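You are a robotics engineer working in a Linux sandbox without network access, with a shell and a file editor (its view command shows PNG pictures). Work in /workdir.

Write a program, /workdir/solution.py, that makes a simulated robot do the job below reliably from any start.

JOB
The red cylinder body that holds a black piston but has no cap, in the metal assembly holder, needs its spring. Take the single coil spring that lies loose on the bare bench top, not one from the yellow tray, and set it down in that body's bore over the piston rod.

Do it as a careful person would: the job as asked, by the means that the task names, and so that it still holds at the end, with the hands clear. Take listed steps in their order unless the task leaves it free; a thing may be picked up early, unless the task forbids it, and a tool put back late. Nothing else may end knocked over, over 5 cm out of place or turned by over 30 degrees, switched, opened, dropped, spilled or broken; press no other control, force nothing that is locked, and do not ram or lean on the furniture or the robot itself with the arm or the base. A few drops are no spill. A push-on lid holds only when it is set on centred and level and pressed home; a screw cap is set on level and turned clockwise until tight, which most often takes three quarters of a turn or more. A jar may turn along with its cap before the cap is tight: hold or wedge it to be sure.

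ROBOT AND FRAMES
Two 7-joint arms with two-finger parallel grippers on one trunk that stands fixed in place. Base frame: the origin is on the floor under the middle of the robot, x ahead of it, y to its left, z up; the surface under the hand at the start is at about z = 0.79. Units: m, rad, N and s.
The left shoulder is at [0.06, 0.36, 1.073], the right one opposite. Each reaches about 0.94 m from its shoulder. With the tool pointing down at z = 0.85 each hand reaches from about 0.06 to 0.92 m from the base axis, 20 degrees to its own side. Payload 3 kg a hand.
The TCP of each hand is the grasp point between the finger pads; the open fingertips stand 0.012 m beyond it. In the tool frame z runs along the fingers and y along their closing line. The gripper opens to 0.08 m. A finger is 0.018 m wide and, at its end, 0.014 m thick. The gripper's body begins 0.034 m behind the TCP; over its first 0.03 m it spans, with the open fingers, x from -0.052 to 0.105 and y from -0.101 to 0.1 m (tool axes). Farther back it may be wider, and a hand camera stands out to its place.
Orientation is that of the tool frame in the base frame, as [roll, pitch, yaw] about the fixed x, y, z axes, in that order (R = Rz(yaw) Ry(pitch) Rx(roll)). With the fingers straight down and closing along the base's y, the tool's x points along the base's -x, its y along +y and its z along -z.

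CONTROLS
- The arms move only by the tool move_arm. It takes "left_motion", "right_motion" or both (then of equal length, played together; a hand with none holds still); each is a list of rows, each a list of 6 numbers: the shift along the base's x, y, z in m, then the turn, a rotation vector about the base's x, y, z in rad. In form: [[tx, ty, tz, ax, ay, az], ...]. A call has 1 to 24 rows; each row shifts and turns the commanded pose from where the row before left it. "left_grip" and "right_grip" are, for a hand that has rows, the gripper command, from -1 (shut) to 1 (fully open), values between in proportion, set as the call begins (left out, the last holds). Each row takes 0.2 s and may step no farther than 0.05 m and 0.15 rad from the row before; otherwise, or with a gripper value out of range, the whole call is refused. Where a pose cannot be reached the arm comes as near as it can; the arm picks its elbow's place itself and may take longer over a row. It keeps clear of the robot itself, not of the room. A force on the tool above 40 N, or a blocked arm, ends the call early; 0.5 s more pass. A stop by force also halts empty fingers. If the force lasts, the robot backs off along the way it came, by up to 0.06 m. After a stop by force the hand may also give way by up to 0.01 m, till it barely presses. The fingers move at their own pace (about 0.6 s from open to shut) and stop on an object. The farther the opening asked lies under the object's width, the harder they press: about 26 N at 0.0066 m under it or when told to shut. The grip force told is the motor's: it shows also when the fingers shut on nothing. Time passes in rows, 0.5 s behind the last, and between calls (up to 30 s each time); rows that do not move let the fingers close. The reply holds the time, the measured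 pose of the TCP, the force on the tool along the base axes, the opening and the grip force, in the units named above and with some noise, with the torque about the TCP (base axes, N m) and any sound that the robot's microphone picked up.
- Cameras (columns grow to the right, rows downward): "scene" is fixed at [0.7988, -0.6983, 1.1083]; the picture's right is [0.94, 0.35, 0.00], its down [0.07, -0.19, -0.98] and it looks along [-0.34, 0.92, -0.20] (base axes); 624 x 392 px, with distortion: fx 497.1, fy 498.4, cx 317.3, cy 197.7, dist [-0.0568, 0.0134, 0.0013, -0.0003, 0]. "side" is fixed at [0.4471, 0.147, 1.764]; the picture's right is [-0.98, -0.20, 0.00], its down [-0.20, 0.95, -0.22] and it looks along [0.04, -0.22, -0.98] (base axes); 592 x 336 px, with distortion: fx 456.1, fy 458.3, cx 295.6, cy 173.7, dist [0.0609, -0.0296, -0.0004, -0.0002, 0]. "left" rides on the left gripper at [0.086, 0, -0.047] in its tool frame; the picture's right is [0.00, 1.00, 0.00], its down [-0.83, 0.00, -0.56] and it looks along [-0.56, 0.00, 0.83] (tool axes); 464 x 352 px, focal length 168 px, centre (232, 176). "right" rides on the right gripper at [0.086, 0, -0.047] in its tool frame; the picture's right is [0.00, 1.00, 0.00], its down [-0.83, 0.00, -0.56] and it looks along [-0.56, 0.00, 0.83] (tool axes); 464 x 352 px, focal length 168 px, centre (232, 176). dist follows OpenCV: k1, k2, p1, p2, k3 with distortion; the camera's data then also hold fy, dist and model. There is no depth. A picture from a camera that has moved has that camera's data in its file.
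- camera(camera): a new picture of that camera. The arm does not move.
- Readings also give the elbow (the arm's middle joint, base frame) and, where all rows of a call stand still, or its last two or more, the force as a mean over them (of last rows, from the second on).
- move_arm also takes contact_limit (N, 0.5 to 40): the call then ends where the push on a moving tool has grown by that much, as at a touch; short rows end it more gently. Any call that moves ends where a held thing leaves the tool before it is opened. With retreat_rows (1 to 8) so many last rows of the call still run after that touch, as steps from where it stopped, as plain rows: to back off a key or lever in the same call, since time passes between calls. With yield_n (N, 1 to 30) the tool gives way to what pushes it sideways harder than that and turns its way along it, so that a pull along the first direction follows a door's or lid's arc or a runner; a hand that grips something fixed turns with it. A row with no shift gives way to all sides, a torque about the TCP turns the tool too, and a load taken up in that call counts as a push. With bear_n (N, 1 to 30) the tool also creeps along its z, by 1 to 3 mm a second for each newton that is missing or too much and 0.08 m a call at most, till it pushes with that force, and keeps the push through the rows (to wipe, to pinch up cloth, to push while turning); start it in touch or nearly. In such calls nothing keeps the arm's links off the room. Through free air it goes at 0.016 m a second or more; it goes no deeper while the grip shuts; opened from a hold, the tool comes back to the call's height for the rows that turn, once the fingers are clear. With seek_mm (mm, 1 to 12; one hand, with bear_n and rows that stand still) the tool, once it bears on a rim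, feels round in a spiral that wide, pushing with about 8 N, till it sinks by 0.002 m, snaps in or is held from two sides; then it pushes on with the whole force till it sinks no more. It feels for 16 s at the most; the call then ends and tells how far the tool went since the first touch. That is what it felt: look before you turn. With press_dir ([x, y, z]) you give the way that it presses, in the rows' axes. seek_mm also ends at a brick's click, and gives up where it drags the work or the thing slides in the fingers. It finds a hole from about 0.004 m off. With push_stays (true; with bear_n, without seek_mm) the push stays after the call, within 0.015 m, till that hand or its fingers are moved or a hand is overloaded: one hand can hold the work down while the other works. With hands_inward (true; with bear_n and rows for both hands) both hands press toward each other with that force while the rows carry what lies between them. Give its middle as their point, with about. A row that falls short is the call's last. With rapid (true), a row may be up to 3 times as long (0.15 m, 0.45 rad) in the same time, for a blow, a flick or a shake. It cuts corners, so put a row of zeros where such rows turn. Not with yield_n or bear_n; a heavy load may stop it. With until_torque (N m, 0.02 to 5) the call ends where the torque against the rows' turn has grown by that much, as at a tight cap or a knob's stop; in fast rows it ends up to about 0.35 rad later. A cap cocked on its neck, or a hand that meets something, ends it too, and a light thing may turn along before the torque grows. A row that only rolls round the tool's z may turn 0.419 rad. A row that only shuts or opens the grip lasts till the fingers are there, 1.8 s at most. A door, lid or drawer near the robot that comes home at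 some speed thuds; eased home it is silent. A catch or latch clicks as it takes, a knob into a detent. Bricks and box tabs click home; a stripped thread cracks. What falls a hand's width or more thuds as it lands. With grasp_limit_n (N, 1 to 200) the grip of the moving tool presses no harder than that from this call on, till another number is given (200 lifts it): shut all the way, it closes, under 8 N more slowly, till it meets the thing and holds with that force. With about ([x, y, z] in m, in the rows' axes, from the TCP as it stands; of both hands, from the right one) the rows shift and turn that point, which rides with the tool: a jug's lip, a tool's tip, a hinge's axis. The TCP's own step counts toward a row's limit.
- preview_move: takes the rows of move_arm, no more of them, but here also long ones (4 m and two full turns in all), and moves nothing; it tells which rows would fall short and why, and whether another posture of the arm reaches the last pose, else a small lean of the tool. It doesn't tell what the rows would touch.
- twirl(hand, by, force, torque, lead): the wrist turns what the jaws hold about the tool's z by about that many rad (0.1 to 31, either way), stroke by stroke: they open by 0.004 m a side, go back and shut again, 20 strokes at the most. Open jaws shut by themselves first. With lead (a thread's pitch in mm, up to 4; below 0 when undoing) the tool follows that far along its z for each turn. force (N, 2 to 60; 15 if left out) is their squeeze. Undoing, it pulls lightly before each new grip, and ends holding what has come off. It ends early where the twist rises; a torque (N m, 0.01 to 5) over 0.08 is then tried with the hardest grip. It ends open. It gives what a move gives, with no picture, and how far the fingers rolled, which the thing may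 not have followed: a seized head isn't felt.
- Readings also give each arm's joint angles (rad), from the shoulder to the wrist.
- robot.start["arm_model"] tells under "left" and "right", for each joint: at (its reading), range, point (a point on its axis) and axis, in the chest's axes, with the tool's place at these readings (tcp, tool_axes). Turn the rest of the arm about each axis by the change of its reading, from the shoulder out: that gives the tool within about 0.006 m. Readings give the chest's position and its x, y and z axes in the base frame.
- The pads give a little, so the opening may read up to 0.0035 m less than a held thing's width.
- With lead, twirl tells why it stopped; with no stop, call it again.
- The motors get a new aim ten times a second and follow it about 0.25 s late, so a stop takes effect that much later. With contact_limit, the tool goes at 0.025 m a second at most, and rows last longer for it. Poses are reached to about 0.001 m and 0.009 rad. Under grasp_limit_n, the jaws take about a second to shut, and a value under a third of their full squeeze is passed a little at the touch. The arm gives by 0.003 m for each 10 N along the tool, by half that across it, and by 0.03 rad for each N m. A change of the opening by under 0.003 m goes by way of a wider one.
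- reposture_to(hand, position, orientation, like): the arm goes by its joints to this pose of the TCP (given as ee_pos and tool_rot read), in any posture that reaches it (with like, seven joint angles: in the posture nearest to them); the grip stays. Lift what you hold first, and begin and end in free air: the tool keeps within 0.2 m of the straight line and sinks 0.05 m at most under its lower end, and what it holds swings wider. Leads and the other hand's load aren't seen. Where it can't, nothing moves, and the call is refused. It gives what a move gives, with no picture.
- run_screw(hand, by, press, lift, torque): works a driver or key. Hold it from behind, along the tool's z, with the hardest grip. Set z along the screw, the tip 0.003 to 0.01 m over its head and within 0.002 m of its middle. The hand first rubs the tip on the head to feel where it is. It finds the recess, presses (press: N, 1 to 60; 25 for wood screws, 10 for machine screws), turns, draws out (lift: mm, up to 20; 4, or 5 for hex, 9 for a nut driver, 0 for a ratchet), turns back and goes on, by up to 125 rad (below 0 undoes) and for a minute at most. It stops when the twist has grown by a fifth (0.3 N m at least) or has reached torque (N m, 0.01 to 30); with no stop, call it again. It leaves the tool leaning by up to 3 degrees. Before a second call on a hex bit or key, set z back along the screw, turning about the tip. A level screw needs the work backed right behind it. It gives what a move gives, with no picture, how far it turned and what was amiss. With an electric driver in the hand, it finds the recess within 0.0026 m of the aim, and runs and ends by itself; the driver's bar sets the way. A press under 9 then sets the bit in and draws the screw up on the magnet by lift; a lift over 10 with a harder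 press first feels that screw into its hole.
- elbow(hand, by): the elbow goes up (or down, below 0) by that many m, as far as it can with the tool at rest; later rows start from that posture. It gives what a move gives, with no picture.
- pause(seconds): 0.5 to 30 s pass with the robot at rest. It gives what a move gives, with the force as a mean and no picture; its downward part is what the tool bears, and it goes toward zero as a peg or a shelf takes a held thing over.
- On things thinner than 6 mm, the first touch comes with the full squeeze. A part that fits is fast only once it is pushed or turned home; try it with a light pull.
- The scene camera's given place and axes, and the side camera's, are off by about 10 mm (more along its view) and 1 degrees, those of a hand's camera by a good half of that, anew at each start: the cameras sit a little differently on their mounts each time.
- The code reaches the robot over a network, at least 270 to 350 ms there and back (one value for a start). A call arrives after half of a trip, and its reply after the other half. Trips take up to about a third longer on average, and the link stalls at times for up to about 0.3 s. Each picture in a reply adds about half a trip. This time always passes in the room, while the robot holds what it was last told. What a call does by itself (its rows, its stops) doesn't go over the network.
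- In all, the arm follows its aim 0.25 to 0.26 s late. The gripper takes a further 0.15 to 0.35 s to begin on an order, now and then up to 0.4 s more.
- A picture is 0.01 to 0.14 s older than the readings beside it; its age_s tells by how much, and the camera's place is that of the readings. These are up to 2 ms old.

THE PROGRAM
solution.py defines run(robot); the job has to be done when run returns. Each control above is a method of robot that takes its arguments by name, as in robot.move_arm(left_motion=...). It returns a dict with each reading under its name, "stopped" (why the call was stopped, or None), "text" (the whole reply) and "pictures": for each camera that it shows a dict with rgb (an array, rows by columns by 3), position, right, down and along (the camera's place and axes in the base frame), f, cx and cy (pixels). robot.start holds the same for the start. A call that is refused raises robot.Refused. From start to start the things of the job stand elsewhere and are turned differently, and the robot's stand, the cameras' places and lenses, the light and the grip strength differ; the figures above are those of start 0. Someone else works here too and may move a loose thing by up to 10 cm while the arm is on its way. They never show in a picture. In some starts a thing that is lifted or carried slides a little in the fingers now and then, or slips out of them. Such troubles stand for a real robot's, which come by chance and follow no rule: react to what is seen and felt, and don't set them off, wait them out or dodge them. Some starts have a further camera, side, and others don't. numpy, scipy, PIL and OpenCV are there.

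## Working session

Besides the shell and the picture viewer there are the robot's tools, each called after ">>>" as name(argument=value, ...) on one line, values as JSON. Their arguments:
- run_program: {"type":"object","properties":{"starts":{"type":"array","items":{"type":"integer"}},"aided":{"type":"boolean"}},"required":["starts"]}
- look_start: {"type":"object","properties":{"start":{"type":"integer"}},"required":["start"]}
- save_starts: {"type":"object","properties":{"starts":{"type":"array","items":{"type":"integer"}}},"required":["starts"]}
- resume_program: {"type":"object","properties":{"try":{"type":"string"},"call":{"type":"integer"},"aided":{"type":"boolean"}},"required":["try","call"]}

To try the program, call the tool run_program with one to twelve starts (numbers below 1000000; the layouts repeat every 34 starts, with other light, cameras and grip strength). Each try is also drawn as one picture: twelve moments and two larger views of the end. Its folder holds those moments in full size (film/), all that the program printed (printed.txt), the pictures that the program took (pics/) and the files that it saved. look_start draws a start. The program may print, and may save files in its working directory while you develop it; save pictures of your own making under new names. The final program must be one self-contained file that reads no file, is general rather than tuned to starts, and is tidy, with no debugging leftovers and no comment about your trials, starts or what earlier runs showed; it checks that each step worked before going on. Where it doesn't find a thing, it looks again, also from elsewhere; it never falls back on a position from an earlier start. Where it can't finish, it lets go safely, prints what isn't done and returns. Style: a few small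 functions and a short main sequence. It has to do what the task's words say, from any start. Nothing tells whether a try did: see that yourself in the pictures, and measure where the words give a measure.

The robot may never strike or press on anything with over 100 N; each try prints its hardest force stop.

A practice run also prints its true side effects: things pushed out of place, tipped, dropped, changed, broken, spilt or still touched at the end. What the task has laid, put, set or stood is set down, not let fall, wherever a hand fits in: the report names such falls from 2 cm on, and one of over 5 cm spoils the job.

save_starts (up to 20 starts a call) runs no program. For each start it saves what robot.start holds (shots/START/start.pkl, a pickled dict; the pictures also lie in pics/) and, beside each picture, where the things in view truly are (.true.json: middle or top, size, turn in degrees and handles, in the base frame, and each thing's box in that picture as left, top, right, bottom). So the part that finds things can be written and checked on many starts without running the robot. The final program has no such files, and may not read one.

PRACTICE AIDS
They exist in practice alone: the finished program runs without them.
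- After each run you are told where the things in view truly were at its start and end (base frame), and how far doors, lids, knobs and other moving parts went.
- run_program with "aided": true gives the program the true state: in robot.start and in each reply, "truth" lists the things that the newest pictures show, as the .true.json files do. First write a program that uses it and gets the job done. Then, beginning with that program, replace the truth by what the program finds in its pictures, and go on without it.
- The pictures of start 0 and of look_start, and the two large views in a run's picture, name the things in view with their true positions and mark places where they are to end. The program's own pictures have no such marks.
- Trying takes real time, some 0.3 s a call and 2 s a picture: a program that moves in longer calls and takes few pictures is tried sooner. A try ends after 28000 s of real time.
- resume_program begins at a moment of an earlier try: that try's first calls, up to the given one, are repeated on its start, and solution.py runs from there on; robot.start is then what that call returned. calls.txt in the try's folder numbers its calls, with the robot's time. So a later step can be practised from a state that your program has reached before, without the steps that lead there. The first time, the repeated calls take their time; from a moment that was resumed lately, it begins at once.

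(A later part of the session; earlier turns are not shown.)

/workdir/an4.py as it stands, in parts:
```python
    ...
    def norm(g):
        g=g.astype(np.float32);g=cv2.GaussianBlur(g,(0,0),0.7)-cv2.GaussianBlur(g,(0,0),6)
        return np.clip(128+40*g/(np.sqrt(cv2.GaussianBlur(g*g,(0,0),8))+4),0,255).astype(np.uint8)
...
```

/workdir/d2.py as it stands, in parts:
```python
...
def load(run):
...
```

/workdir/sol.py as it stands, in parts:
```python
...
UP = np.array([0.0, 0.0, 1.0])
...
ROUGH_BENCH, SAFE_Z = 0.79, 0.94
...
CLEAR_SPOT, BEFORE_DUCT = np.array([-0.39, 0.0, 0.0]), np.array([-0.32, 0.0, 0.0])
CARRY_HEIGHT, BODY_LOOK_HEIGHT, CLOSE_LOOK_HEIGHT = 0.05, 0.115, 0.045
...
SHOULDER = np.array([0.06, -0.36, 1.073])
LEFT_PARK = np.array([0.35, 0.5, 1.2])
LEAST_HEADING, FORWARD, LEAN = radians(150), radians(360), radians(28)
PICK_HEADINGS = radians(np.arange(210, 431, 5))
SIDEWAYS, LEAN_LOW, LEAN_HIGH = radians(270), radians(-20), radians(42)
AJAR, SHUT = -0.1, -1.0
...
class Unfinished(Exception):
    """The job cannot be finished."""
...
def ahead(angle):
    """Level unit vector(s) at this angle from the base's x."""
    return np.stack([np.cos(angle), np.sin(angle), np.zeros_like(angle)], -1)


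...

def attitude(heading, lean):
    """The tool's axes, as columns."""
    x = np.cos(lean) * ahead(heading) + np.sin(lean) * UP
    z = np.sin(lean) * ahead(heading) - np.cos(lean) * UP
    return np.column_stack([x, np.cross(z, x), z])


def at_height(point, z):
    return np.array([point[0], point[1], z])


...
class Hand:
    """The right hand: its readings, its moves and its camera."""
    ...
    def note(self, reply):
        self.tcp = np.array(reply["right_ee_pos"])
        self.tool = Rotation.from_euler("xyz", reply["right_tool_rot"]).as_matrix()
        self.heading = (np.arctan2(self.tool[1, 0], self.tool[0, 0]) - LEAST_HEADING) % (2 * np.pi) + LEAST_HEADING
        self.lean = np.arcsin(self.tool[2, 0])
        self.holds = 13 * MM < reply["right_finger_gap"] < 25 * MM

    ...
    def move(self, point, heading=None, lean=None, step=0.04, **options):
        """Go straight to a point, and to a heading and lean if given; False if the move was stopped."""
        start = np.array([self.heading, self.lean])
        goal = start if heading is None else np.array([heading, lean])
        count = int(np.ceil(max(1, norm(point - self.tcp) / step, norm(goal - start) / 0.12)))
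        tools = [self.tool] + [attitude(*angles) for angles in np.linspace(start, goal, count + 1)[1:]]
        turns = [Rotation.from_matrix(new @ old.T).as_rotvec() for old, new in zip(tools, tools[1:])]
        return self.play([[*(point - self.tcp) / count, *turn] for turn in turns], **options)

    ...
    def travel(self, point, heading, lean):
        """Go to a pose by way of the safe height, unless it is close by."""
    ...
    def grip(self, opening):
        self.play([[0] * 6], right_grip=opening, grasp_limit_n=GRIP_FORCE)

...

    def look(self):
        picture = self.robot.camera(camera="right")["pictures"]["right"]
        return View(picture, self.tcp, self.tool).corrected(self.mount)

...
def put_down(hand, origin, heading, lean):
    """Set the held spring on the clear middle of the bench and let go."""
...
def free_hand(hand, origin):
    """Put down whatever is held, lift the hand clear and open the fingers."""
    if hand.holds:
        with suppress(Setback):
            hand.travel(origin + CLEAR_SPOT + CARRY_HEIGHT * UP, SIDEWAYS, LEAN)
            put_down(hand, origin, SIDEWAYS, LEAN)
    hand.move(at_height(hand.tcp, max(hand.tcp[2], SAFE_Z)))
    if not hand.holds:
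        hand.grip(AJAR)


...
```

```bash
cd /workdir; cat runs/017_start59/printed.txt | head -30; python - <<'E'
import pickle,numpy as np
np.set_printoptions(precision=3,suppress=True,linewidth=200)
for run in ['017_start59']:
    st,log=pickle.load(open(f'runs/{run}/log2.pkl','rb'));n=0;L=[e for e in log if e[0]!='note']
    print(len(L))
    for i in range(len(L)-42,len(L)):
        e=L[i]
        if e[0]=='camera': print(i,'cam',[(t['centre'],t['tilt']) for t in e[3].get('truth',[]) if t['name']=='coil spring']);continue
        r=e[3];t=[l for l in r['text'].split('\n') if 'out of reach' in l]
        print(i,e[1][11:50],np.array(r['right_ee_pos']),np.round(r['right_tool_rot'],2),np.array(r['right_joint angles']).round(1),(r['stopped'] or '')[:40],len(e[2]['right_motion']),t[0][60:150] if t else '')
print(st['arm_model']['right'])
E
```

```text
Starting over: dropped
Starting over: dropped
Starting over: dropped
Starting over: the hand was stopped on its way
Starting over: the hand was stopped on its way
Starting over: the hand was stopped on its way
Starting over: the hand was stopped on its way
Not done: the spring is not set in the bore; row 1 steps farther than a row can; nothing moved
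138
96 find_spring/look_from/travel/go/move/pl [ 0.569 -0.048  0.932] [-3.12 -0.51 -0.08] [-1.9 -0.7  2.3  1.6 -2.8 -0.6  0.5]  4 ow 1 (row 1: joint 5, 6 at its end (1 is at the shoulder); short by 0.035 m and 0.07 rad)
97 find_spring/look_from/travel/go/move/pl [ 0.566 -0.05   0.934] [-3.12 -0.51 -0.08] [-1.9 -0.7  2.3  1.7 -2.8 -0.6  0.5]  5 ow 1 (row 1: joint 5, 6 at its end (1 is at the shoulder); short by 0.032 m and 0.07 rad)
98 check_seated/bore_views/look_from/trave [ 0.575 -0.051  0.936] [-3.12 -0.51 -0.06] [-1.9 -0.7  2.3  1.6 -2.8 -0.6  0.5]  8 ow 1 (row 1: joint 5, 6 at its end (1 is at the shoulder); short by 0.029 m and 0.035 rad)
99 free_hand/move/play [ 0.575 -0.051  0.936] [-3.12 -0.51 -0.06] [-1.9 -0.7  2.3  1.6 -2.8 -0.6  0.5]  1 ow 1 (row 1: joint 5, 6 at its end (1 is at the shoulder); short by 0.004 m and 0.017 rad)
100 free_hand/grip/play [ 0.575 -0.051  0.936] [-3.12 -0.51 -0.06] [-1.9 -0.7  2.3  1.6 -2.8 -0.6  0.5]  1 
101 find_spring/look_from/travel/go/move/pl [ 0.574 -0.052  0.937] [-3.12 -0.51 -0.06] [-1.9 -0.7  2.3  1.6 -2.8 -0.6  0.5]  5 ow 1 (row 1: joint 5, 6 at its end (1 is at the shoulder); short by 0.032 m and 0.07 rad)
102 find_spring/look_from/travel/go/move/pl [ 0.572 -0.052  0.937] [-3.12 -0.51 -0.06] [-1.9 -0.7  2.3  1.7 -2.8 -0.6  0.5]  4 ow 1 (row 1: joint 5, 6 at its end (1 is at the shoulder); short by 0.034 m and 0.07 rad)
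103 find_spring/look_from/travel/go/move/pl [ 0.571 -0.053  0.938] [-3.12 -0.52 -0.08] [-1.9 -0.7  2.3  1.7 -2.8 -0.6  0.5]  24 ow 1 (row 1: joint 5, 6 at its end (1 is at the shoulder); short by 0.007 m and 0.122 rad)
104 find_spring/look_from/travel/go/move/pl [ 0.571 -0.055  0.939] [-3.12 -0.52 -0.09] [-1.9 -0.7  2.3  1.7 -2.8 -0.6  0.5]  2 ow 1 (row 1: joint 5, 6 at its end (1 is at the shoulder); short by 0.007 m and 0.105 rad)
105 find_spring/look_from/travel/go/move/pl [ 0.571 -0.055  0.939] [-3.1  -0.52 -0.11] [-1.9 -0.7  2.3  1.7 -2.8 -0.6  0.5]  24 ow 1 (row 1: joint 5, 6 at its end (1 is at the shoulder); short by 0.004 m and 0.122 rad)
106 find_spring/look_from/travel/go/move/pl [ 0.571 -0.055  0.94 ] [-3.1  -0.52 -0.12] [-1.9 -0.7  2.3  1.7 -2.8 -0.6  0.5]  2 ow 1 (row 1: joint 5, 6 at its end (1 is at the shoulder); short by 0.004 m and 0.105 rad)
107 find_spring/look_from/travel/go/move/pl [ 0.569 -0.056  0.94 ] [-3.1  -0.52 -0.12] [-1.9 -0.7  2.3  1.7 -2.8 -0.6  0.5]  4 ow 1 (row 1: joint 5, 6 at its end (1 is at the shoulder); short by 0.034 m and 0.087 rad)
108 find_spring/look_from/travel/go/move/pl [ 0.567 -0.057  0.941] [-3.1  -0.52 -0.12] [-1.8 -0.7  2.3  1.7 -2.8 -0.6  0.5]  5 ow 1 (row 1: joint 5, 6 at its end (1 is at the shoulder); short by 0.03 m and 0.07 rad)
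109 check_seated/bore_views/look_from/trave [ 0.572 -0.057  0.942] [-3.1  -0.52 -0.11] [-1.9 -0.7  2.3  1.7 -2.8 -0.6  0.5]  8 ow 1 (row 1: joint 5, 6 at its end (1 is at the shoulder); short by 0.033 m and 0.052 rad)
110 free_hand/move/play [ 0.572 -0.057  0.942] [-3.1  -0.52 -0.11] [-1.9 -0.7  2.3  1.7 -2.8 -0.6  0.5]  1 
111 free_hand/grip/play [ 0.572 -0.057  0.942] [-3.1  -0.52 -0.11] [-1.9 -0.7  2.3  1.7 -2.8 -0.6  0.5]  1 
112 find_spring/look_from/travel/go/move/pl [ 0.57  -0.058  0.942] [-3.1  -0.52 -0.11] [-1.9 -0.7  2.3  1.7 -2.8 -0.6  0.5]  5 ow 1 (row 1: joint 5, 6 at its end (1 is at the shoulder); short by 0.031 m and 0.07 rad)
113 find_spring/look_from/travel/go/move/pl [ 0.569 -0.058  0.942] [-3.1  -0.52 -0.11] [-1.9 -0.7  2.3  1.7 -2.8 -0.6  0.5]  4 ow 1 (row 1: joint 5, 6 at its end (1 is at the shoulder); short by 0.034 m and 0.087 rad)
114 find_spring/look_from/travel/go/move/pl [ 0.568 -0.059  0.942] [-3.1  -0.52 -0.11] [-1.9 -0.7  2.3  1.7 -2.8 -0.6  0.5]  24 ow 1 (row 1: joint 5, 6 at its end (1 is at the shoulder); short by 0.007 m and 0.14 rad)
115 find_spring/look_from/travel/go/move/pl [ 0.568 -0.06   0.943] [-3.1  -0.52 -0.14] [-1.8 -0.7  2.3  1.7 -2.8 -0.6  0.5]  2 ow 1 (row 1: joint 5, 6 at its end (1 is at the shoulder); short by 0.006 m and 0.105 rad)
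116 find_spring/look_from/travel/go/move/pl [ 0.568 -0.061  0.944] [-3.1  -0.53 -0.15] [-1.8 -0.7  2.2  1.7 -2.8 -0.6  0.6]  24 ow 1 (row 1: joint 5, 6 at its end (1 is at the shoulder); short by 0.005 m and 0.14 rad)
117 find_spring/look_from/travel/go/move/pl [ 0.567 -0.06   0.944] [-3.1  -0.53 -0.16] [-1.8 -0.7  2.2  1.7 -2.8 -0.6  0.6]  2 ow 1 (row 1: joint 5, 6 at its end (1 is at the shoulder); short by 0.005 m and 0.105 rad)
118 find_spring/look_from/travel/go/move/pl [ 0.566 -0.061  0.945] [-3.1  -0.53 -0.16] [-1.8 -0.7  2.2  1.7 -2.8 -0.6  0.6]  4 ow 1 (row 1: joint 5, 6 at its end (1 is at the shoulder); short by 0.034 m and 0.087 rad)
119 find_spring/look_from/travel/go/move/pl [ 0.564 -0.062  0.945] [-3.1  -0.53 -0.16] [-1.8 -0.7  2.2  1.7 -2.8 -0.6  0.6]  4 ow 1 (row 1: joint 5, 6 at its end (1 is at the shoulder); short by 0.038 m and 0.087 rad)
120 check_seated/bore_views/look_from/trave [ 0.569 -0.062  0.945] [-3.1  -0.53 -0.15] [-1.8 -0.7  2.2  1.7 -2.8 -0.6  0.6]  8 ow 1 (row 1: joint 5, 6 at its end (1 is at the shoulder); short by 0.034 m and 0.052 rad)
121 free_hand/move/play [ 0.569 -0.062  0.945] [-3.1  -0.53 -0.15] [-1.8 -0.7  2.2  1.7 -2.8 -0.6  0.6]  1 
122 free_hand/grip/play [ 0.569 -0.062  0.945] [-3.1  -0.53 -0.15] [-1.8 -0.7  2.2  1.7 -2.8 -0.6  0.6]  1 
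123 find_spring/look_from/travel/go/move/pl [ 0.567 -0.063  0.947] [-3.1  -0.53 -0.15] [-1.8 -0.7  2.2  1.7 -2.8 -0.6  0.6]  4 ow 1 (row 1: joint 5, 6 at its end (1 is at the shoulder); short by 0.035 m and 0.087 rad)
124 find_spring/look_from/travel/go/move/pl [ 0.565 -0.063  0.948] [-3.1  -0.53 -0.15] [-1.8 -0.7  2.2  1.7 -2.8 -0.6  0.6]  4 ow 1 (row 1: joint 5, 6 at its end (1 is at the shoulder); short by 0.033 m and 0.087 rad)
125 find_spring/look_from/travel/go/move/pl [ 0.565 -0.065  0.948] [-3.1  -0.53 -0.16] [-1.8 -0.7  2.2  1.7 -2.8 -0.6  0.6]  24 ow 1 (row 1: joint 5, 6 at its end (1 is at the shoulder); short by 0.008 m and 0.14 rad)
126 find_spring/look_from/travel/go/move/pl [ 0.564 -0.067  0.948] [-3.09 -0.53 -0.18] [-1.8 -0.7  2.2  1.7 -2.8 -0.6  0.6]  1 ow 1 (row 1: joint 5, 6 at its end (1 is at the shoulder); short by 0.006 m and 0.105 rad)
127 find_spring/look_from/travel/go/move/pl [ 0.563 -0.066  0.95 ] [-3.09 -0.54 -0.19] [-1.8 -0.7  2.2  1.7 -2.8 -0.6  0.6]  24 ow 1 (row 1: joint 5, 6 at its end (1 is at the shoulder); short by 0.005 m and 0.14 rad)
128 find_spring/look_from/travel/go/move/pl [ 0.563 -0.066  0.95 ] [-3.09 -0.55 -0.21] [-1.8 -0.7  2.2  1.7 -2.8 -0.6  0.6]  1 ow 1 (row 1: joint 5, 6 at its end (1 is at the shoulder); short by 0.005 m and 0.105 rad)
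129 find_spring/look_from/travel/go/move/pl [ 0.561 -0.066  0.951] [-3.09 -0.54 -0.2 ] [-1.8 -0.7  2.2  1.7 -2.8 -0.6  0.6]  4 ow 1 (row 1: joint 5, 6 at its end (1 is at the shoulder); short by 0.033 m and 0.105 rad)
130 find_spring/look_from/travel/go/move/pl [ 0.559 -0.067  0.952] [-3.09 -0.54 -0.19] [-1.8 -0.7  2.2  1.7 -2.8 -0.6  0.6]  4 ow 1 (row 1: joint 5, 6 at its end (1 is at the shoulder); short by 0.034 m and 0.105 rad)
131 check_seated/bore_views/look_from/trave [ 0.565 -0.067  0.953] [-3.09 -0.54 -0.19] [-1.8 -0.7  2.2  1.7 -2.8 -0.6  0.6]  8 ow 1 (row 1: joint 5, 6 at its end (1 is at the shoulder); short by 0.034 m and 0.052 rad)
132 free_hand/move/play [ 0.565 -0.067  0.953] [-3.09 -0.54 -0.19] [-1.8 -0.7  2.2  1.7 -2.8 -0.6  0.6]  1 ow 1 (row 1: joint 5, 6 at its end (1 is at the shoulder); short by 0.0 m and 0.052 rad)
133 free_hand/grip/play [ 0.565 -0.067  0.953] [-3.09 -0.54 -0.19] [-1.8 -0.7  2.2  1.7 -2.8 -0.6  0.6]  1 
134 find_spring/look_from/travel/go/move/pl [ 0.563 -0.068  0.954] [-3.09 -0.54 -0.19] [-1.8 -0.7  2.2  1.7 -2.8 -0.6  0.6]  4 ow 1 (row 1: joint 5, 6 at its end (1 is at the shoulder); short by 0.036 m and 0.105 rad)
135 find_spring/look_from/travel/go/move/pl [ 0.561 -0.068  0.954] [-3.09 -0.54 -0.19] [-1.8 -0.7  2.2  1.7 -2.8 -0.6  0.6]  4 ow 1 (row 1: joint 5, 6 at its end (1 is at the shoulder); short by 0.031 m and 0.087 rad)
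136 free_hand/move/play [ 0.561 -0.068  0.954] [-3.09 -0.54 -0.19] [-1.8 -0.7  2.2  1.7 -2.8 -0.6  0.6]  1 ow 1 (row 1: joint 5, 6 at its end (1 is at the shoulder); short by 0.0 m and 0.052 rad)
137 free_hand/grip/play [ 0.561 -0.068  0.954] [-3.09 -0.54 -0.19] [-1.8 -0.7  2.2  1.7 -2.8 -0.6  0.6]  1 
{'at': [0.00349, -0.56706, 0.08203, 2.59967, 0.04922, 1.10811, 0.05079], 'range': [[-2.86234, 2.86234], [-1.72788, 1.72788], [-2.86234, 2.86234], [0.10472, 3.03687], [-2.86234, 2.86234], [-0.57596, 3.12414], [-3.64774, 2.07694]], 'point': [[0.06, -0.36, 0.0], [0.06, -0.36, 0.0], [-0.1097, -0.3606, 0.2665], [-0.0404, -0.3536, 0.3107], [0.3393, -0.3302, 0.213], [0.3393, -0.3302, 0.213], [0.4272, -0.3258, 0.106]], 'axis': [[0.0, 0.0, 1.0], [-0.0035, 1.0, 0.0], [-0.5371, -0.0019, 0.8435], [-0.0726, 0.9964, -0.0441], [0.8936, 0.0454, -0.4465], [-0.0507, 0.9987, 0.0], [-0.0002, 0.0, -1.0]], 'slides': [False, False, False, False, False, False, False], 'tcp': [0.4271, -0.3258, 0.006], 'tool_axes': [[-1.0, 0.0001, 0.0002], [0.0001, 1.0, 0.0], [-0.0002, 0.0, -1.0]]}
```

```bash
cd /workdir; python - <<'E'
import pickle,numpy as np
np.set_printoptions(precision=3,suppress=True,linewidth=200)
for run in ['017_start59']:
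    st,log=pickle.load(open(f'runs/{run}/log2.pkl','rb'));n=0;L=[e for e in log if e[0]!='note']
    for i in range(0,92):
        e=L[i]
        if e[0]=='camera' or 'lower' in e[1]: continue
        r=e[3];t=[l for l in r['text'].split('\n') if 'out of reach' in l]
        print(i,e[1].replace('fit_spring/','')[:24],np.array(r['right_ee_pos']).round(2),np.round(np.degrees(r['right_tool_rot'][1:])),np.array(r['right_joint angles']).round(1),t[0][60:120] if t else '')
E
```

```text
0 park_left [ 0.43 -0.33  1.08] [  0. 180.] [ 0.  -0.6  0.1  2.6  0.   1.1  0.1] 
1 grip/play [ 0.43 -0.33  1.08] [  0. 180.] [ 0.  -0.6  0.1  2.6  0.   1.1  0.1] 
2 find_body/go/move/play [ 0.55 -0.15  1.1 ] [ -15. -180.] [0.1 0.1 0.3 1.8 0.1 1.5 0.4] 
4 find_body/go/move/play [ 0.55 -0.12  1.1 ] [ -40. -136.] [ 0.3  0.5  0.4  1.3 -0.3  2.  -0.2] 
6 find_body/go/move/play [ 0.58 -0.12  1.08] [-10. -90.] [ 0.1  0.1  0.4  1.9 -0.2  1.2 -1. ] 
8 find_body/go/move/play [ 0.6  -0.12  1.08] [-40. -45.] [ 0.1  0.1  0.4  2.  -0.9  1.1 -1.3] 
10 find_body/go/move/play [ 0.62 -0.1   1.06] [-10.   0.] [ 0.   0.2  0.5  2.  -0.2  0.9 -2.6] 
12 find_body/go/move/play [ 0.5  -0.08  1.06] [-28.  -0.] [ 0.1 -0.3  0.5  2.5 -0.3  0.5 -2.3] 
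14 find_body/go/move/play [ 0.67 -0.08  1.04] [-28.   0.] [-0.   0.3  0.5  2.  -0.6  0.6 -2.2] 
16 measure_bore/bore_views/ [ 0.87 -0.05  0.94] [-28.  21.] [ 0.1  1.1  0.6  1.  -0.7  0.7 -2.9] 
17 measure_bore/bore_views/ [ 0.86 -0.05  0.91] [-28.  21.] [ 0.1  1.1  0.5  1.  -0.7  0.6 -2.9] 
19 measure_bore/bore_views/ [ 0.82 -0.07  0.9 ] [-28.  21.] [-0.   0.9  0.5  1.4 -0.7  0.5 -2.7] 
21 measure_bore/bore_views/ [ 0.78 -0.08  0.9 ] [-28.  21.] [-0.1  0.8  0.5  1.6 -0.7  0.4 -2.7] 
23 find_spring/look_from/tr [ 0.78 -0.08  0.94] [-28.  21.] [-0.1  0.8  0.6  1.6 -0.7  0.5 -2.7] 
24 find_spring/look_from/tr [ 0.43 -0.11  1.01] [-10.  -0.] [-0.1 -0.4  0.7  2.6  0.2  0.7 -2.7] 
26 find_spring/inspect/look [ 0.51 -0.32  0.94] [-28. -10.] [-0.7 -0.2  0.8  2.8 -0.2 -0.  -2.7] 
27 find_spring/inspect/look [ 0.51 -0.32  0.83] [-28. -10.] [-2.2 -0.4  2.3  2.8 -0.4 -0.4 -2.4] 
29 find_spring/look_from/tr [ 0.51 -0.32  0.94] [-28. -10.] [-0.7 -0.2  0.8  2.8 -0.3 -0.  -2.6] 
30 find_spring/look_from/tr [ 0.44 -0.07  1.  ] [-12.  -1.] [-0.1 -0.2  0.8  2.5  0.1  0.6 -2.5] 
32 find_spring/inspect/look [ 0.51 -0.27  0.94] [-28.  -5.] [-0.6 -0.2  0.8  2.8 -0.3 -0.  -2.6] 
33 find_spring/inspect/look [ 0.5  -0.27  0.83] [-28.  -5.] [-2.  -0.4  2.2  2.8 -0.4 -0.4 -2.3] 
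35 find_spring/inspect/look [ 0.5  -0.28  0.84] [-28.  -5.] [-2.  -0.4  2.2  2.8 -0.4 -0.4 -2.3] 
37 pick_up/grasp/travel/go/ [ 0.55 -0.28  0.85] [-28.  -5.] [-2.2 -0.4  2.3  2.6 -0.6 -0.3 -2.3] 
43 pick_up/grasp/grip/play [ 0.55 -0.28  0.81] [-28.  -5.] [-2.3 -0.5  2.4  2.6 -0.6 -0.4 -2.2] 
44 bring_into_bore/carry_lo [ 0.55 -0.28  0.84] [-28.  -5.] [-2.2 -0.4  2.3  2.6 -0.6 -0.3 -2.2] 
45 bring_into_bore/carry_lo [ 0.55 -0.05  0.84] [-28.  -0.] [-1.9 -0.5  2.5  2.3 -0.3 -0.  -2.1] 
46 bring_into_bore/go/move/ [ 0.55 -0.05  0.86] [-28.  -0.] [-1.9 -0.5  2.5  2.3 -0.4  0.  -2.1] 
47 bring_into_bore/play [ 0.59 -0.11  0.86] [-28.  -0.] [-2.1 -0.4  2.5  2.3 -0.4 -0.  -2.2] 
48 free_hand/move/play [ 0.59 -0.11  0.94] [-28.  -0.] [-2.  -0.2  2.5  2.4 -0.4  0.2 -2.3] 
49 free_hand/grip/play [ 0.59 -0.11  0.94] [-28.  -0.] [-2.  -0.2  2.5  2.4 -0.4  0.2 -2.3] 
50 find_spring/look_from/tr [ 0.43 -0.11  1.01] [-10.   0.] [-1.8  0.4  2.4  2.6 -0.5  0.8 -2.2] 
52 find_spring/inspect/look [ 0.51 -0.05  0.94] [-28.  -0.] [-1.8 -0.1  2.4  2.4 -0.7  0.3 -1.9] 
53 find_spring/inspect/look [ 0.51 -0.06  0.83] [-28.  -0.] [-1.8 -0.5  2.4  2.4 -0.8 -0.  -1.7] 
55 find_spring/inspect/look [ 0.51 -0.06  0.83] [-28.   0.] [-1.8 -0.5  2.4  2.4 -0.8 -0.  -1.7] 
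57 pick_up/grasp/travel/go/ [ 0.56 -0.06  0.85] [-28.   0.] [-2.1 -0.5  2.6  2.3 -0.7  0.  -1.8] 
62 pick_up/grasp/grip/play [ 0.55 -0.06  0.81] [-28.   0.] [-2.1 -0.6  2.5  2.3 -0.7 -0.  -1.8] 
63 bring_into_bore/carry_lo [ 0.55 -0.06  0.84] [-28.   0.] [-2.1 -0.5  2.6  2.3 -0.7  0.  -1.8] 
64 bring_into_bore/carry_lo [ 0.49 -0.21  0.84] [-28.  -0.] [-1.7 -0.5  2.   2.7 -0.8 -0.4 -1.8] 
65 bring_into_bore/go/move/ [ 0.48 -0.21  0.89] [-28.   0.] [-1.4 -0.3  1.6  2.7 -1.  -0.1 -1.9] 
66 bring_into_bore/play [ 0.52 -0.24  0.89] [-28.   0.] [-1.8 -0.2  2.   2.7 -0.9 -0.1 -2. ] 
67 free_hand/move/play [ 0.52 -0.24  0.94] [-28.   0.] [-1.6  0.2  1.7  2.6 -1.3  0.2 -1.8] 
68 free_hand/grip/play [ 0.52 -0.24  0.94] [-28.  -0.] [-1.6  0.2  1.7  2.6 -1.3  0.2 -1.8] 
69 find_spring/look_from/tr [ 0.43 -0.11  1.01] [-10.   0.] [-1.5  0.5  2.1  2.5 -0.7  0.9 -2. ] 
71 find_spring/inspect/look [ 0.45 -0.2   0.94] [-28. -15.] [-1.8  0.4  2.1  2.7 -1.4  0.6 -1.4] 
72 find_spring/inspect/look [ 0.45 -0.2   0.83] [-28. -15.] [-1.8 -0.3  2.1  2.6 -1.8  0.  -0.7] 
74 find_spring/inspect/look [ 0.45 -0.21  0.83] [-28. -15.] [-1.8 -0.3  2.1  2.6 -1.8  0.  -0.7] 
76 pick_up/grasp/travel/go/ [ 0.5  -0.22  0.85] [-28. -15.] [-1.9 -0.4  2.1  2.5 -1.5 -0.1 -1.1] 
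81 pick_up/grasp/grip/play [ 0.5  -0.22  0.81] [-28. -15.] [-2.1 -0.4  2.4  2.4 -2.  -0.  -0.5] 
82 bring_into_bore/carry_lo [ 0.5  -0.22  0.84] [-28. -15.] [-1.8 -0.6  2.   2.4 -1.8 -0.2 -0.7] 
83 bring_into_bore/carry_lo [ 0.55 -0.04  0.84] [-28.   0.] [-1.7 -0.9  2.1  1.8 -2.1 -0.5 -0.1] 
84 bring_into_bore/go/move/ [ 0.55 -0.04  0.9 ] [-28.   0.] [-1.7 -0.8  2.1  1.8 -2.4 -0.6  0.1] 
85 bring_into_bore/play [ 0.58 -0.04  0.9 ] [-28.   0.] [-1.9 -0.8  2.3  1.6 -2.6 -0.6  0.3] 
86 free_hand/move/play [ 0.58 -0.04  0.92] [-28.   0.] [-2.  -0.7  2.4  1.6 -2.8 -0.6  0.5] ow 1 (row 1: joint 5, 6 at its end (1 is at the shoulder); s
87 free_hand/grip/play [ 0.58 -0.04  0.92] [-28.   0.] [-2.  -0.7  2.4  1.6 -2.8 -0.6  0.5] 
88 find_spring/look_from/tr [ 0.58 -0.04  0.92] [-28.   0.] [-2.  -0.7  2.4  1.6 -2.8 -0.6  0.5] ow 1 (row 1: joint 5, 6 at its end (1 is at the shoulder); s
89 find_spring/look_from/tr [ 0.58 -0.04  0.93] [-28.   0.] [-2.  -0.7  2.4  1.6 -2.8 -0.6  0.4] ow 1 (row 1: joint 5, 6 at its end (1 is at the shoulder); s
90 find_spring/look_from/tr [ 0.57 -0.04  0.93] [-28.   0.] [-1.9 -0.7  2.4  1.6 -2.8 -0.6  0.5] ow 1 (row 1: joint 5, 6 at its end (1 is at the shoulder); s
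91 find_spring/look_from/tr [ 0.57 -0.04  0.93] [-28.   0.] [-1.9 -0.7  2.4  1.6 -2.8 -0.6  0.4] ow 1 (row 1: joint 5, 6 at its end (1 is at the shoulder); s
```

```bash
cd /workdir; python - <<'E'
import pickle,numpy as np,glob
np.set_printoptions(precision=2,suppress=True,linewidth=200)
lo=np.array([-2.862,-1.728,-2.862,.105,-2.862,-.576,-3.648]);hi=np.array([2.862,1.728,2.862,3.037,2.862,3.124,2.077])
for run in sorted(glob.glob('runs/01[2567]_*')):
    st,log=pickle.load(open(run+'/log2.pkl','rb'));L=[e for e in log if e[0]=='move_arm']
    J=np.array([e[3]['right_joint angles'] for e in L])
    oor=[(i,e[1].split('/')[1][:10]) for i,e in enumerate(L) if 'out of reach' in e[3]['text']]
    ins=[e for e in L if 'bring_into_bore/lower' in e[1]]
    print(run[5:],'margin',np.minimum(J-lo,hi-J).min(0),'ins',np.array(ins[-1][3]['right_joint angles']).round(1) if ins else None,len(oor),oor[:2])
E
head -5 runs/017_start59/calls.txt; sed -n 84,90p runs/017_start59/calls.txt | cut -c1-150; ls runs/017_start59
```

```text
012_start10 margin [0.45 0.7  0.14 0.1  2.01 0.63 0.02] ins None 0 []
012_start12 margin [ 0.39  0.77  0.13  0.25  2.01  0.48 -0.01] ins None 0 []
012_start13 margin [0.44 0.7  0.16 0.32 2.02 0.55 0.  ] ins None 0 []
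012_start14 margin [2.53 0.41 1.93 0.46 1.34 0.95 0.74] ins None 0 []
012_start15 margin [0.44 0.78 0.14 0.15 1.4  0.33 0.01] ins None 0 []
012_start16 margin [0.43 0.88 0.03 0.23 2.01 0.45 0.02] ins None 0 []
012_start8 margin [0.43 0.87 0.04 0.24 2.02 0.74 0.01] ins None 0 []
012_start9 margin [ 0.38  0.45  0.28  0.12  2.01  0.57 -0.  ] ins None 0 []
015_start24 margin [0.41 0.66 0.02 0.22 1.26 0.29 0.05] ins [-2.4 -0.9  2.8  1.6  0.6  0.3 -3.5] 0 []
015_start26 margin [0.39 0.43 0.05 0.26 1.22 0.39 0.21] ins [-2.5 -1.3  2.5  0.9  0.8  0.7 -3.4] 20 [(71, 'check_seat'), (72, 'check_seat')]
015_start28 margin [ 0.42  0.65  0.13  0.27  2.02  0.35 -0.01] ins [-2.4 -1.   2.7  1.3  0.7  0.4 -3.5] 0 []
015_start29 margin [ 0.38  0.71  0.03  0.16  2.02  0.22 -0.02] ins [-2.4 -0.8  2.8  1.6  0.7  0.3 -3.6] 0 []
016_start32 margin [2.43 0.48 1.84 0.36 1.13 0.83 0.78] ins [-0.1  1.2  0.8  1.1 -1.1  0.7 -2.7] 0 []
016_start33 margin [2.5  0.67 1.83 0.35 1.08 0.81 0.88] ins [-0.1  1.1  0.7  1.4 -1.1  0.5 -2.6] 0 []
016_start36 margin [0.43 0.71 0.07 0.36 1.16 0.33 0.02] ins [-2.4 -1.   2.7  1.3  0.6  0.4 -3.5] 0 []
016_start40 margin [2.53 0.43 2.1  0.45 1.26 0.8  0.75] ins [ 0.   1.3  0.7  0.9 -0.9  0.7 -2.8] 0 []
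016_start43 margin [ 0.37  0.42 -0.01  0.15  1.97  0.42 -0.  ] ins [-2.5 -1.3  2.6  0.9  0.8  0.7 -3.4] 0 []
016_start46 margin [0.37 0.78 0.1  0.24 2.02 0.3  0.  ] ins [-2.5 -1.   2.8  1.4  0.6  0.4 -3.5] 0 []
016_start49 margin [2.47 0.58 1.82 0.34 1.11 0.84 0.81] ins [-0.1  1.1  0.7  1.2 -1.1  0.6 -2.6] 0 []
016_start51 margin [ 0.38  0.44 -0.02  0.1   2.01  0.43  0.  ] ins [-2.4 -1.3  2.5  0.9  0.8  0.7 -3.5] 0 []
016_start55 margin [0.42 0.71 0.13 0.33 2.01 0.34 0.01] ins [-2.4 -1.   2.7  1.3  0.6  0.4 -3.5] 0 []
016_start56 margin [2.52 0.61 1.94 0.33 1.1  0.77 0.85] ins [-0.1  1.1  0.7  1.3 -1.   0.6 -2.6] 0 []
016_start57 margin [ 0.42  0.71  0.12  0.33  2.02  0.36 -0.  ] ins [-2.4 -1.   2.7  1.3  0.7  0.4 -3.5] 0 []
016_start65 margin [2.49 0.41 2.03 0.44 1.16 0.87 0.76] ins [ 0.   1.3  0.7  0.9 -1.   0.7 -2.8] 0 []
017_start37 margin [0.06 0.86 0.1  0.   0.58 0.23 0.92] ins None 81 [(44, 'free_hand'), (46, 'find_sprin')]
017_start45 margin [1.23 0.92 0.54 0.   2.01 0.2  0.94] ins None 82 [(47, 'bring_into'), (48, 'free_hand')]
017_start48 margin [0.38 0.46 0.01 0.38 0.93 0.44 0.01] ins [-2.5 -1.3  2.5  0.9  0.8  0.7 -3.4] 0 []
017_start59 margin [ 0.58  0.62  0.27  0.21  0.01 -0.    0.77] ins None 44 [(65, 'free_hand'), (67, 'find_sprin')]
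017_start63 margin [ 0.35  0.89 -0.01  0.13  2.01  0.24  0.05] ins [-2.5 -0.8  2.9  1.7  0.6  0.2 -3.5] 0 []
017_start67 margin [1.67 0.81 1.6  0.13 1.1  0.56 0.83] ins [ 0.2  0.9  0.3  1.4 -0.6  0.4 -2.8] 0 []
1 3.9 s move_arm
2 7.1 s move_arm
3 9.1 s move_arm
4 9.6 s camera
5 12.1 s move_arm
84 122.9 s move_arm
85 124.2 s move_arm
86 125.8 s move_arm
87 126.9 s move_arm
88 127.9 s move_arm
89 128.9 s move_arm
90 130.0 s move_arm
calls.txt
film
film.png
log2.pkl
pics
printed.txt
solution.py
```

```bash
cd /workdir; cp sol.py sol_v2.py; python - <<'E'
s=open('sol.py').read()
def rep(a,b):
    global s
    assert s.count(a)==1,a
    s=s.replace(a,b)
rep('''def attitude(heading, lean):
    """The tool's axes, as columns."""
    x = np.cos(lean) * ahead(heading) + np.sin(lean) * UP
    z = np.sin(lean) * ahead(heading) - np.cos(lean) * UP
    return np.column_stack([x, np.cross(z, x), z])
''','''def attitude(heading, lean, roll=0):
    """The tool's axes, as columns."""
    return Rotation.from_euler("xyz", [np.pi + roll, -lean, heading]).as_matrix()
''')
rep('''        self.tcp = np.array(reply["right_ee_pos"])
        self.tool = Rotation.from_euler("xyz", reply["right_tool_rot"]).as_matrix()
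        self.heading = (np.arctan2(self.tool[1, 0], self.tool[0, 0]) - LEAST_HEADING) % (2 * np.pi) + LEAST_HEADING
        self.lean = np.arcsin(self.tool[2, 0])
''','''        roll, pitch, yaw = reply["right_tool_rot"]
        self.heading = (yaw - LEAST_HEADING) % (2 * np.pi) + LEAST_HEADING
        self.lean, self.roll = -pitch, roll % (2 * np.pi) - np.pi
        self.tcp, self.tool = np.array(reply["right_ee_pos"]), attitude(self.heading, self.lean, self.roll)
''')
rep('''        start = np.array([self.heading, self.lean])
        goal = start if heading is None else np.array([heading, lean])
        count = int(np.ceil(max(1, norm(point - self.tcp) / step, norm(goal - start) / 0.12)))
        tools = [self.tool] + [attitude(*angles) for angles in np.linspace(start, goal, count + 1)[1:]]
''','''        start = np.array([self.heading, self.lean, self.roll])
        goal = start * [1, 1, 0] if heading is None else np.array([heading, lean, 0])
        count = int(np.ceil(max(1, norm(point - self.tcp) / step, norm(goal - start) / 0.115)))
        tools = [attitude(*angles) for angles in np.linspace(start, goal, count + 1)]
''')
rep('''    def look(self):
''','''    def rest(self):
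        """Lift the hand clear and bring the arm back to its first posture, which unwinds its joints."""
        self.move(at_height(self.tcp, max(self.tcp[2], SAFE_Z)))
        self.move(HIGH_AND_FREE)
        first = self.robot.start
        with suppress(self.robot.Refused):
            self.note(self.robot.reposture_to(hand="right", position=first["right_ee_pos"],
                                              orientation=first["right_tool_rot"], like=first["right_joint angles"]))

    def look(self):
''')
rep('''LEFT_PARK = np.array([0.35, 0.5, 1.2])
''','''LEFT_PARK, HIGH_AND_FREE = np.array([0.35, 0.5, 1.2]), np.array([0.55, -0.15, 1.1])
''')
rep('''    """Put down whatever is held, lift the hand clear and open the fingers."""
    if hand.holds:
        with suppress(Setback):
            hand.travel(origin + CLEAR_SPOT + CARRY_HEIGHT * UP, SIDEWAYS, LEAN)
            put_down(hand, origin, SIDEWAYS, LEAN)
    hand.move(at_height(hand.tcp, max(hand.tcp[2], SAFE_Z)))
    if not hand.holds:
        hand.grip(AJAR)
''','''    """Put down whatever is held, bring the arm to rest and open the fingers."""
    for _ in range(3):
        if hand.holds:
            with suppress(Setback):
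                hand.travel(origin + CLEAR_SPOT + CARRY_HEIGHT * UP, SIDEWAYS, LEAN)
                put_down(hand, origin, SIDEWAYS, LEAN)
        hand.rest()
        if not hand.holds:
            return hand.grip(AJAR)
    raise Unfinished("the spring could not be put down again")
''')
open('sol.py','w').write(s)
E
cat > dev_rest.py <<'E'


def NOTE(*a,**k): pass
class W:
    def __init__(s,r):
        s.r=r;s.Refused=r.Refused;s.start={"right_ee_pos":[0.4271,-0.3258,1.079],"right_tool_rot":[3.141,0.0,3.141],"right_joint angles":[0.003,-0.567,0.082,2.6,0.049,1.108,0.051],"right_finger_gap":.08}
    def __getattr__(s,n):
        def f(**kw):
            try: r=getattr(s.r,n)(**kw)
            except s.Refused as e: print(n,'REFUSED',e);raise
            print(n,r['clock'],r['right_ee_pos'],r['right_tool_rot'],r['right_joint angles'],r['stopped'],[l[:150] for l in r['text'].split('\n') if 'out of reach' in l]);return r
        return f
def run(robot):
    h=Hand(W(robot));h.note(robot.start);h.rest()
    h.travel(np.array([.45,-.1,1.01]),FORWARD,radians(10))
E
cat sol.py dev_rest.py > solution.py; python -c "import ast;ast.parse(open('solution.py').read())"; grep -n "move_arm" runs/017_start37/calls.txt | sed -n 1,2p
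```

```text
1:1 4.7 s move_arm
2:2 7.5 s move_arm
```

>>> resume_program(try="017_start59", call=88)

```text
start 59: the program ran to its end; ended at 144 s after 5 calls; force stops 0; side effects: none; picture: runs/018_start59/film.png
truly, at the start (base frame, m): coil spring middle [0.559, -0.329, 0.798], turned -112.0 degrees; holder body bore top [0.872, -0.045, 0.82], turned -90.0 degrees; wide-bore cylinder body middle [0.731, 0.318, 0.972], turned 10.0 degrees; cap feed button middle [0.64, -0.545, 0.84], slid to -0.0 (shut 0.0, open 0.004); fallen cylinder cap middle [0.766, -0.112, 0.795], turned -70.0 degrees; workpiece pallet middle [0.785, 0.35, 0.947], turned -90.0 degrees; spring feed button middle [0.64, -0.597, 0.84], slid to -0.0 (shut 0.0, open 0.004); belt switch middle [0.703, -0.545, 0.849], turned to 0.0 degrees (shut -50.0, open 50.0); wide-bore cylinder body middle [0.872, -0.045, 0.829], turned -75.0 degrees; wide piston middle [0.872, -0.045, 0.831], turned -90.0 degrees
truly, at the end (base frame, m): coil spring middle [0.585, -0.05, 0.798], turned -17.0 degrees; holder body bore top [0.872, -0.045, 0.82], turned -90.0 degrees; fallen cylinder cap middle [0.766, -0.112, 0.795], turned -70.0 degrees
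truly, parts that move: cap feed button slides from 0 (shut) to 4 (open) mm: -0 at the start, -0 to -0 on the way, -0 at the end; spring feed button slides from 0 (shut) to 4 (open) mm: -0 at the start, -0 to -0 on the way, -0 at the end; belt switch turns from -50 (shut) to 50 (open) degrees: 0 at the start, 0 to 0 on the way, 0 at the end; spring shuttle slides from 0 (shut) to 69 (open) mm: 0 at the start, 0 to 0 on the way, 0 at the end; right clamp knob turns from 0 (shut) to 90 (open) degrees: 0 at the start, 0 to 0 on the way, 0 at the end; left clamp knob turns from 0 (shut) to 90 (open) degrees: 0 at the start, 0 to 0 on the way, 0 at the end; cap pusher slides from 0 (shut) to 70 (open) mm: 0 at the start, 0 to 0 on the way, 0 at the end; air valve turns from 0 (shut) to 90 (open) degrees: 90 at the start, 90 to 90 on the way, 90 at the end
move_arm 130.4 [0.5755, -0.0433, 0.9235] [-3.14, -0.496, 0.003] [-1.957, -0.7, 2.402, 1.609, -2.859, -0.576, 0.459] None ['right hand out of reach, approached as far as the arm can: row 1 (row 1: joint 5, 6 at its end (1 is at the shoulder); short by 0.016 m and 0.0 rad)']
move_arm 131.5 [0.5729, -0.0491, 0.9335] [-3.129, -0.505, -0.002] [-1.943, -0.663, 2.384, 1.644, -2.864, -0.565, 0.45] None ['right hand out of reach, approached as far as the arm can: row 1 (row 1: joint 5, 6 at its end (1 is at the shoulder); short by 0.023 m and 0.0 rad)']
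reposture_to 136.6 [0.4274, -0.3258, 1.0783] [-3.14, -0.002, -3.14] [0.002, -0.565, 0.084, 2.601, 0.049, 1.107, 0.049] None []
move_arm 142.3 [0.4462, -0.1318, 1.0222] [3.136, -0.147, -0.448] [0.572, -0.269, -0.003, 2.52, -0.175, 0.826, -2.009] None []
move_arm 143.9 [0.4502, -0.0988, 1.0122] [3.14, -0.175, -0.002] [0.648, -0.216, -0.035, 2.517, -0.168, 0.707, -2.407] None []
```

>>> resume_program(try="017_start45", call=68)

```text
start 45: the program ran to its end; ended at 113 s after 5 calls; force stops 0; side effects: none; picture: runs/019_start45/film.png
truly, at the start (base frame, m): coil spring middle [0.468, -0.14, 0.798], turned -33.0 degrees; holder body bore top [0.772, -0.045, 0.82], turned -90.0 degrees; wide-bore cylinder body middle [0.631, 0.318, 0.972], turned 10.0 degrees; workpiece pallet middle [0.684, 0.35, 0.947], turned -90.0 degrees; workpiece pallet middle [0.858, 0.35, 0.947], turned -90.0 degrees; cap feed button middle [0.54, -0.545, 0.84], slid to -0.0 (shut 0.0, open 0.004); right clamp knob middle [0.87, 0.192, 0.805], turned to 0.0 degrees (shut 0.0, open 90.0); left clamp knob middle [0.863, 0.243, 0.805], turned to 0.0 degrees (shut 0.0, open 90.0); belt switch middle [0.603, -0.545, 0.849], turned to 0.0 degrees (shut -50.0, open 50.0); wide-bore cylinder body middle [0.772, -0.045, 0.829], turned -75.0 degrees; wide piston middle [0.773, -0.045, 0.831], turned -90.0 degrees; spring feed button middle [0.54, -0.597, 0.84], slid to -0.0 (shut 0.0, open 0.004); air valve middle [0.603, -0.609, 0.849], turned to 90.0 degrees (shut 0.0, open 90.0); fallen cylinder cap middle [0.666, -0.112, 0.795], turned -70.0 degrees; test button middle [0.54, -0.649, 0.84], slid to -0.0 (shut 0.0, open 0.004); spring shuttle middle [0.805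, -0.264, 0.81], slid to 0.0 (shut 0.0, open 0.069)
truly, at the end (base frame, m): coil spring middle [0.37, -0.244, 0.799], turned -2.0 degrees; holder body bore top [0.772, -0.045, 0.82], turned -90.0 degrees; fallen cylinder cap middle [0.666, -0.112, 0.795], turned -70.0 degrees; wide-bore cylinder body middle [0.772, -0.045, 0.829], turned -75.0 degrees; wide piston middle [0.773, -0.045, 0.831], turned -90.0 degrees; wide-bore cylinder body middle [0.631, 0.318, 0.972], turned 10.0 degrees; spring shuttle middle [0.805, -0.264, 0.81], slid to 0.0 (shut 0.0, open 0.069); workpiece pallet middle [0.684, 0.35, 0.947], turned -90.0 degrees
truly, parts that move: cap feed button slides from 0 (shut) to 4 (open) mm: -0 at the start, -0 to -0 on the way, -0 at the end; right clamp knob turns from 0 (shut) to 90 (open) degrees: 0 at the start, 0 to 0 on the way, 0 at the end; left clamp knob turns from 0 (shut) to 90 (open) degrees: 0 at the start, 0 to 0 on the way, 0 at the end; belt switch turns from -50 (shut) to 50 (open) degrees: 0 at the start, 0 to 0 on the way, 0 at the end; spring feed button slides from 0 (shut) to 4 (open) mm: -0 at the start, -0 to -0 on the way, -0 at the end; air valve turns from 0 (shut) to 90 (open) degrees: 90 at the start, 90 to 90 on the way, 90 at the end; test button slides from 0 (shut) to 4 (open) mm: -0 at the start, -0 to -0 on the way, -0 at the end; spring shuttle slides from 0 (shut) to 69 (open) mm: 0 at the start, 0 to 0 on the way, 0 at the end
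move_arm 98.9 [0.3799, -0.1875, 0.8675] [-3.141, -0.487, -0.002] [-0.867, -0.391, 1.45, 3.039, -0.375, -0.272, -2.103] None ["right hand out of reach, approached as far as the arm can: row 1 (row 1: the arm would meet the robot's body; short by 0.036 m and 0.0 rad)"]
move_arm 101.3 [0.5484, -0.1492, 1.0986] [-3.141, -0.485, -0.002] [0.068, -0.264, 0.358, 2.424, -0.213, 0.532, -2.545] None []
reposture_to 105.9 [0.4268, -0.3267, 1.0791] [3.136, 0.0, -3.14] [0.009, -0.567, 0.073, 2.601, 0.049, 1.108, 0.047] None []
move_arm 111.5 [0.4459, -0.1312, 1.0194] [3.14, -0.152, -0.447] [0.578, -0.267, -0.007, 2.527, -0.183, 0.81, -2.002] None []
move_arm 113.1 [0.4502, -0.0991, 1.0096] [3.141, -0.173, 0.005] [0.656, -0.213, -0.045, 2.522, -0.168, 0.696, -2.416] None []
```

>>> resume_program(try="017_start37", call=62)

```text
start 37: the program ran to its end; ended at 111 s after 5 calls; force stops 0; side effects: none; picture: runs/020_start37/film.png
truly, at the start (base frame, m): coil spring middle [0.304, -0.266, 0.798], turned -96.0 degrees; holder body bore top [0.772, -0.045, 0.82], turned -90.0 degrees; wide-bore cylinder body middle [0.631, 0.318, 0.972], turned 10.0 degrees; workpiece pallet middle [0.684, 0.35, 0.947], turned -90.0 degrees; cap feed button middle [0.54, -0.545, 0.84], slid to -0.0 (shut 0.0, open 0.004); belt switch middle [0.603, -0.545, 0.849], turned to 0.0 degrees (shut -50.0, open 50.0); spring feed button middle [0.54, -0.597, 0.84], slid to -0.0 (shut 0.0, open 0.004); air valve middle [0.603, -0.609, 0.849], turned to 90.0 degrees (shut 0.0, open 90.0); wide-bore cylinder body middle [0.772, -0.045, 0.829], turned -75.0 degrees; wide piston middle [0.773, -0.045, 0.831], turned -90.0 degrees; test button middle [0.54, -0.649, 0.84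], slid to -0.0 (shut 0.0, open 0.004); workpiece pallet middle [0.858, 0.35, 0.947], turned -90.0 degrees; fallen cylinder cap middle [0.666, -0.112, 0.795], turned -70.0 degrees; main switch middle [0.603, -0.673, 0.849], turned to 90.0 degrees (shut 0.0, open 90.0); reset button middle [0.54, -0.701, 0.84], slid to -0.0 (shut 0.0, open 0.004); right clamp knob middle [0.87, 0.192, 0.805], turned to 0.0 degrees (shut 0.0, open 90.0)
truly, at the end (base frame, m): coil spring middle [0.342, -0.247, 0.798], turned 4.0 degrees; holder body bore top [0.772, -0.045, 0.82], turned -90.0 degrees; fallen cylinder cap middle [0.666, -0.112, 0.795], turned -70.0 degrees; wide-bore cylinder body middle [0.772, -0.045, 0.829], turned -75.0 degrees; wide piston middle [0.773, -0.045, 0.831], turned -90.0 degrees; wide-bore cylinder body middle [0.631, 0.318, 0.972], turned 10.0 degrees; spring shuttle middle [0.805, -0.264, 0.81], slid to 0.0 (shut 0.0, open 0.069); workpiece pallet middle [0.684, 0.35, 0.947], turned -90.0 degrees
truly, parts that move: cap feed button slides from 0 (shut) to 4 (open) mm: -0 at the start, -0 to -0 on the way, -0 at the end; belt switch turns from -50 (shut) to 50 (open) degrees: 0 at the start, 0 to 0 on the way, 0 at the end; spring feed button slides from 0 (shut) to 4 (open) mm: -0 at the start, -0 to -0 on the way, -0 at the end; air valve turns from 0 (shut) to 90 (open) degrees: 90 at the start, 90 to 90 on the way, 90 at the end; test button slides from 0 (shut) to 4 (open) mm: -0 at the start, -0 to -0 on the way, -0 at the end; main switch turns from 0 (shut) to 90 (open) degrees: 90 at the start, 90 to 90 on the way, 90 at the end; reset button slides from 0 (shut) to 4 (open) mm: -0 at the start, -0 to -0 on the way, -0 at the end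; right clamp knob turns from 0 (shut) to 90 (open) degrees: 0 at the start, 0 to 0 on the way, 0 at the end
move_arm 96.5 [0.3749, -0.2772, 0.9405] [-3.14, -0.492, -0.008] [-0.473, -0.386, 0.625, 2.74, -2.581, -0.265, -0.33] None []
move_arm 98.4 [0.4804, -0.1983, 1.0378] [-3.135, -0.497, -0.005] [-1.044, -0.321, 1.326, 2.183, -2.857, -0.571, 0.147] None ['right hand out of reach, approached as far as the arm can: row 5 (row 5: joint 5, 6 at its end (1 is at the shoulder); short by 0.029 m and 0.0 rad)']
reposture_to 103.4 [0.427, -0.3257, 1.0787] [3.138, 0.0, 3.138] [0.028, -0.567, 0.058, 2.601, 0.038, 1.107, 0.065] None []
move_arm 109.0 [0.4464, -0.1306, 1.0186] [-3.14, -0.152, -0.442] [0.597, -0.264, -0.026, 2.529, -0.187, 0.803, -2.004] None []
move_arm 110.7 [0.4489, -0.0982, 1.009] [-3.136, -0.173, 0.005] [0.674, -0.215, -0.061, 2.525, -0.168, 0.691, -2.412] None []
```

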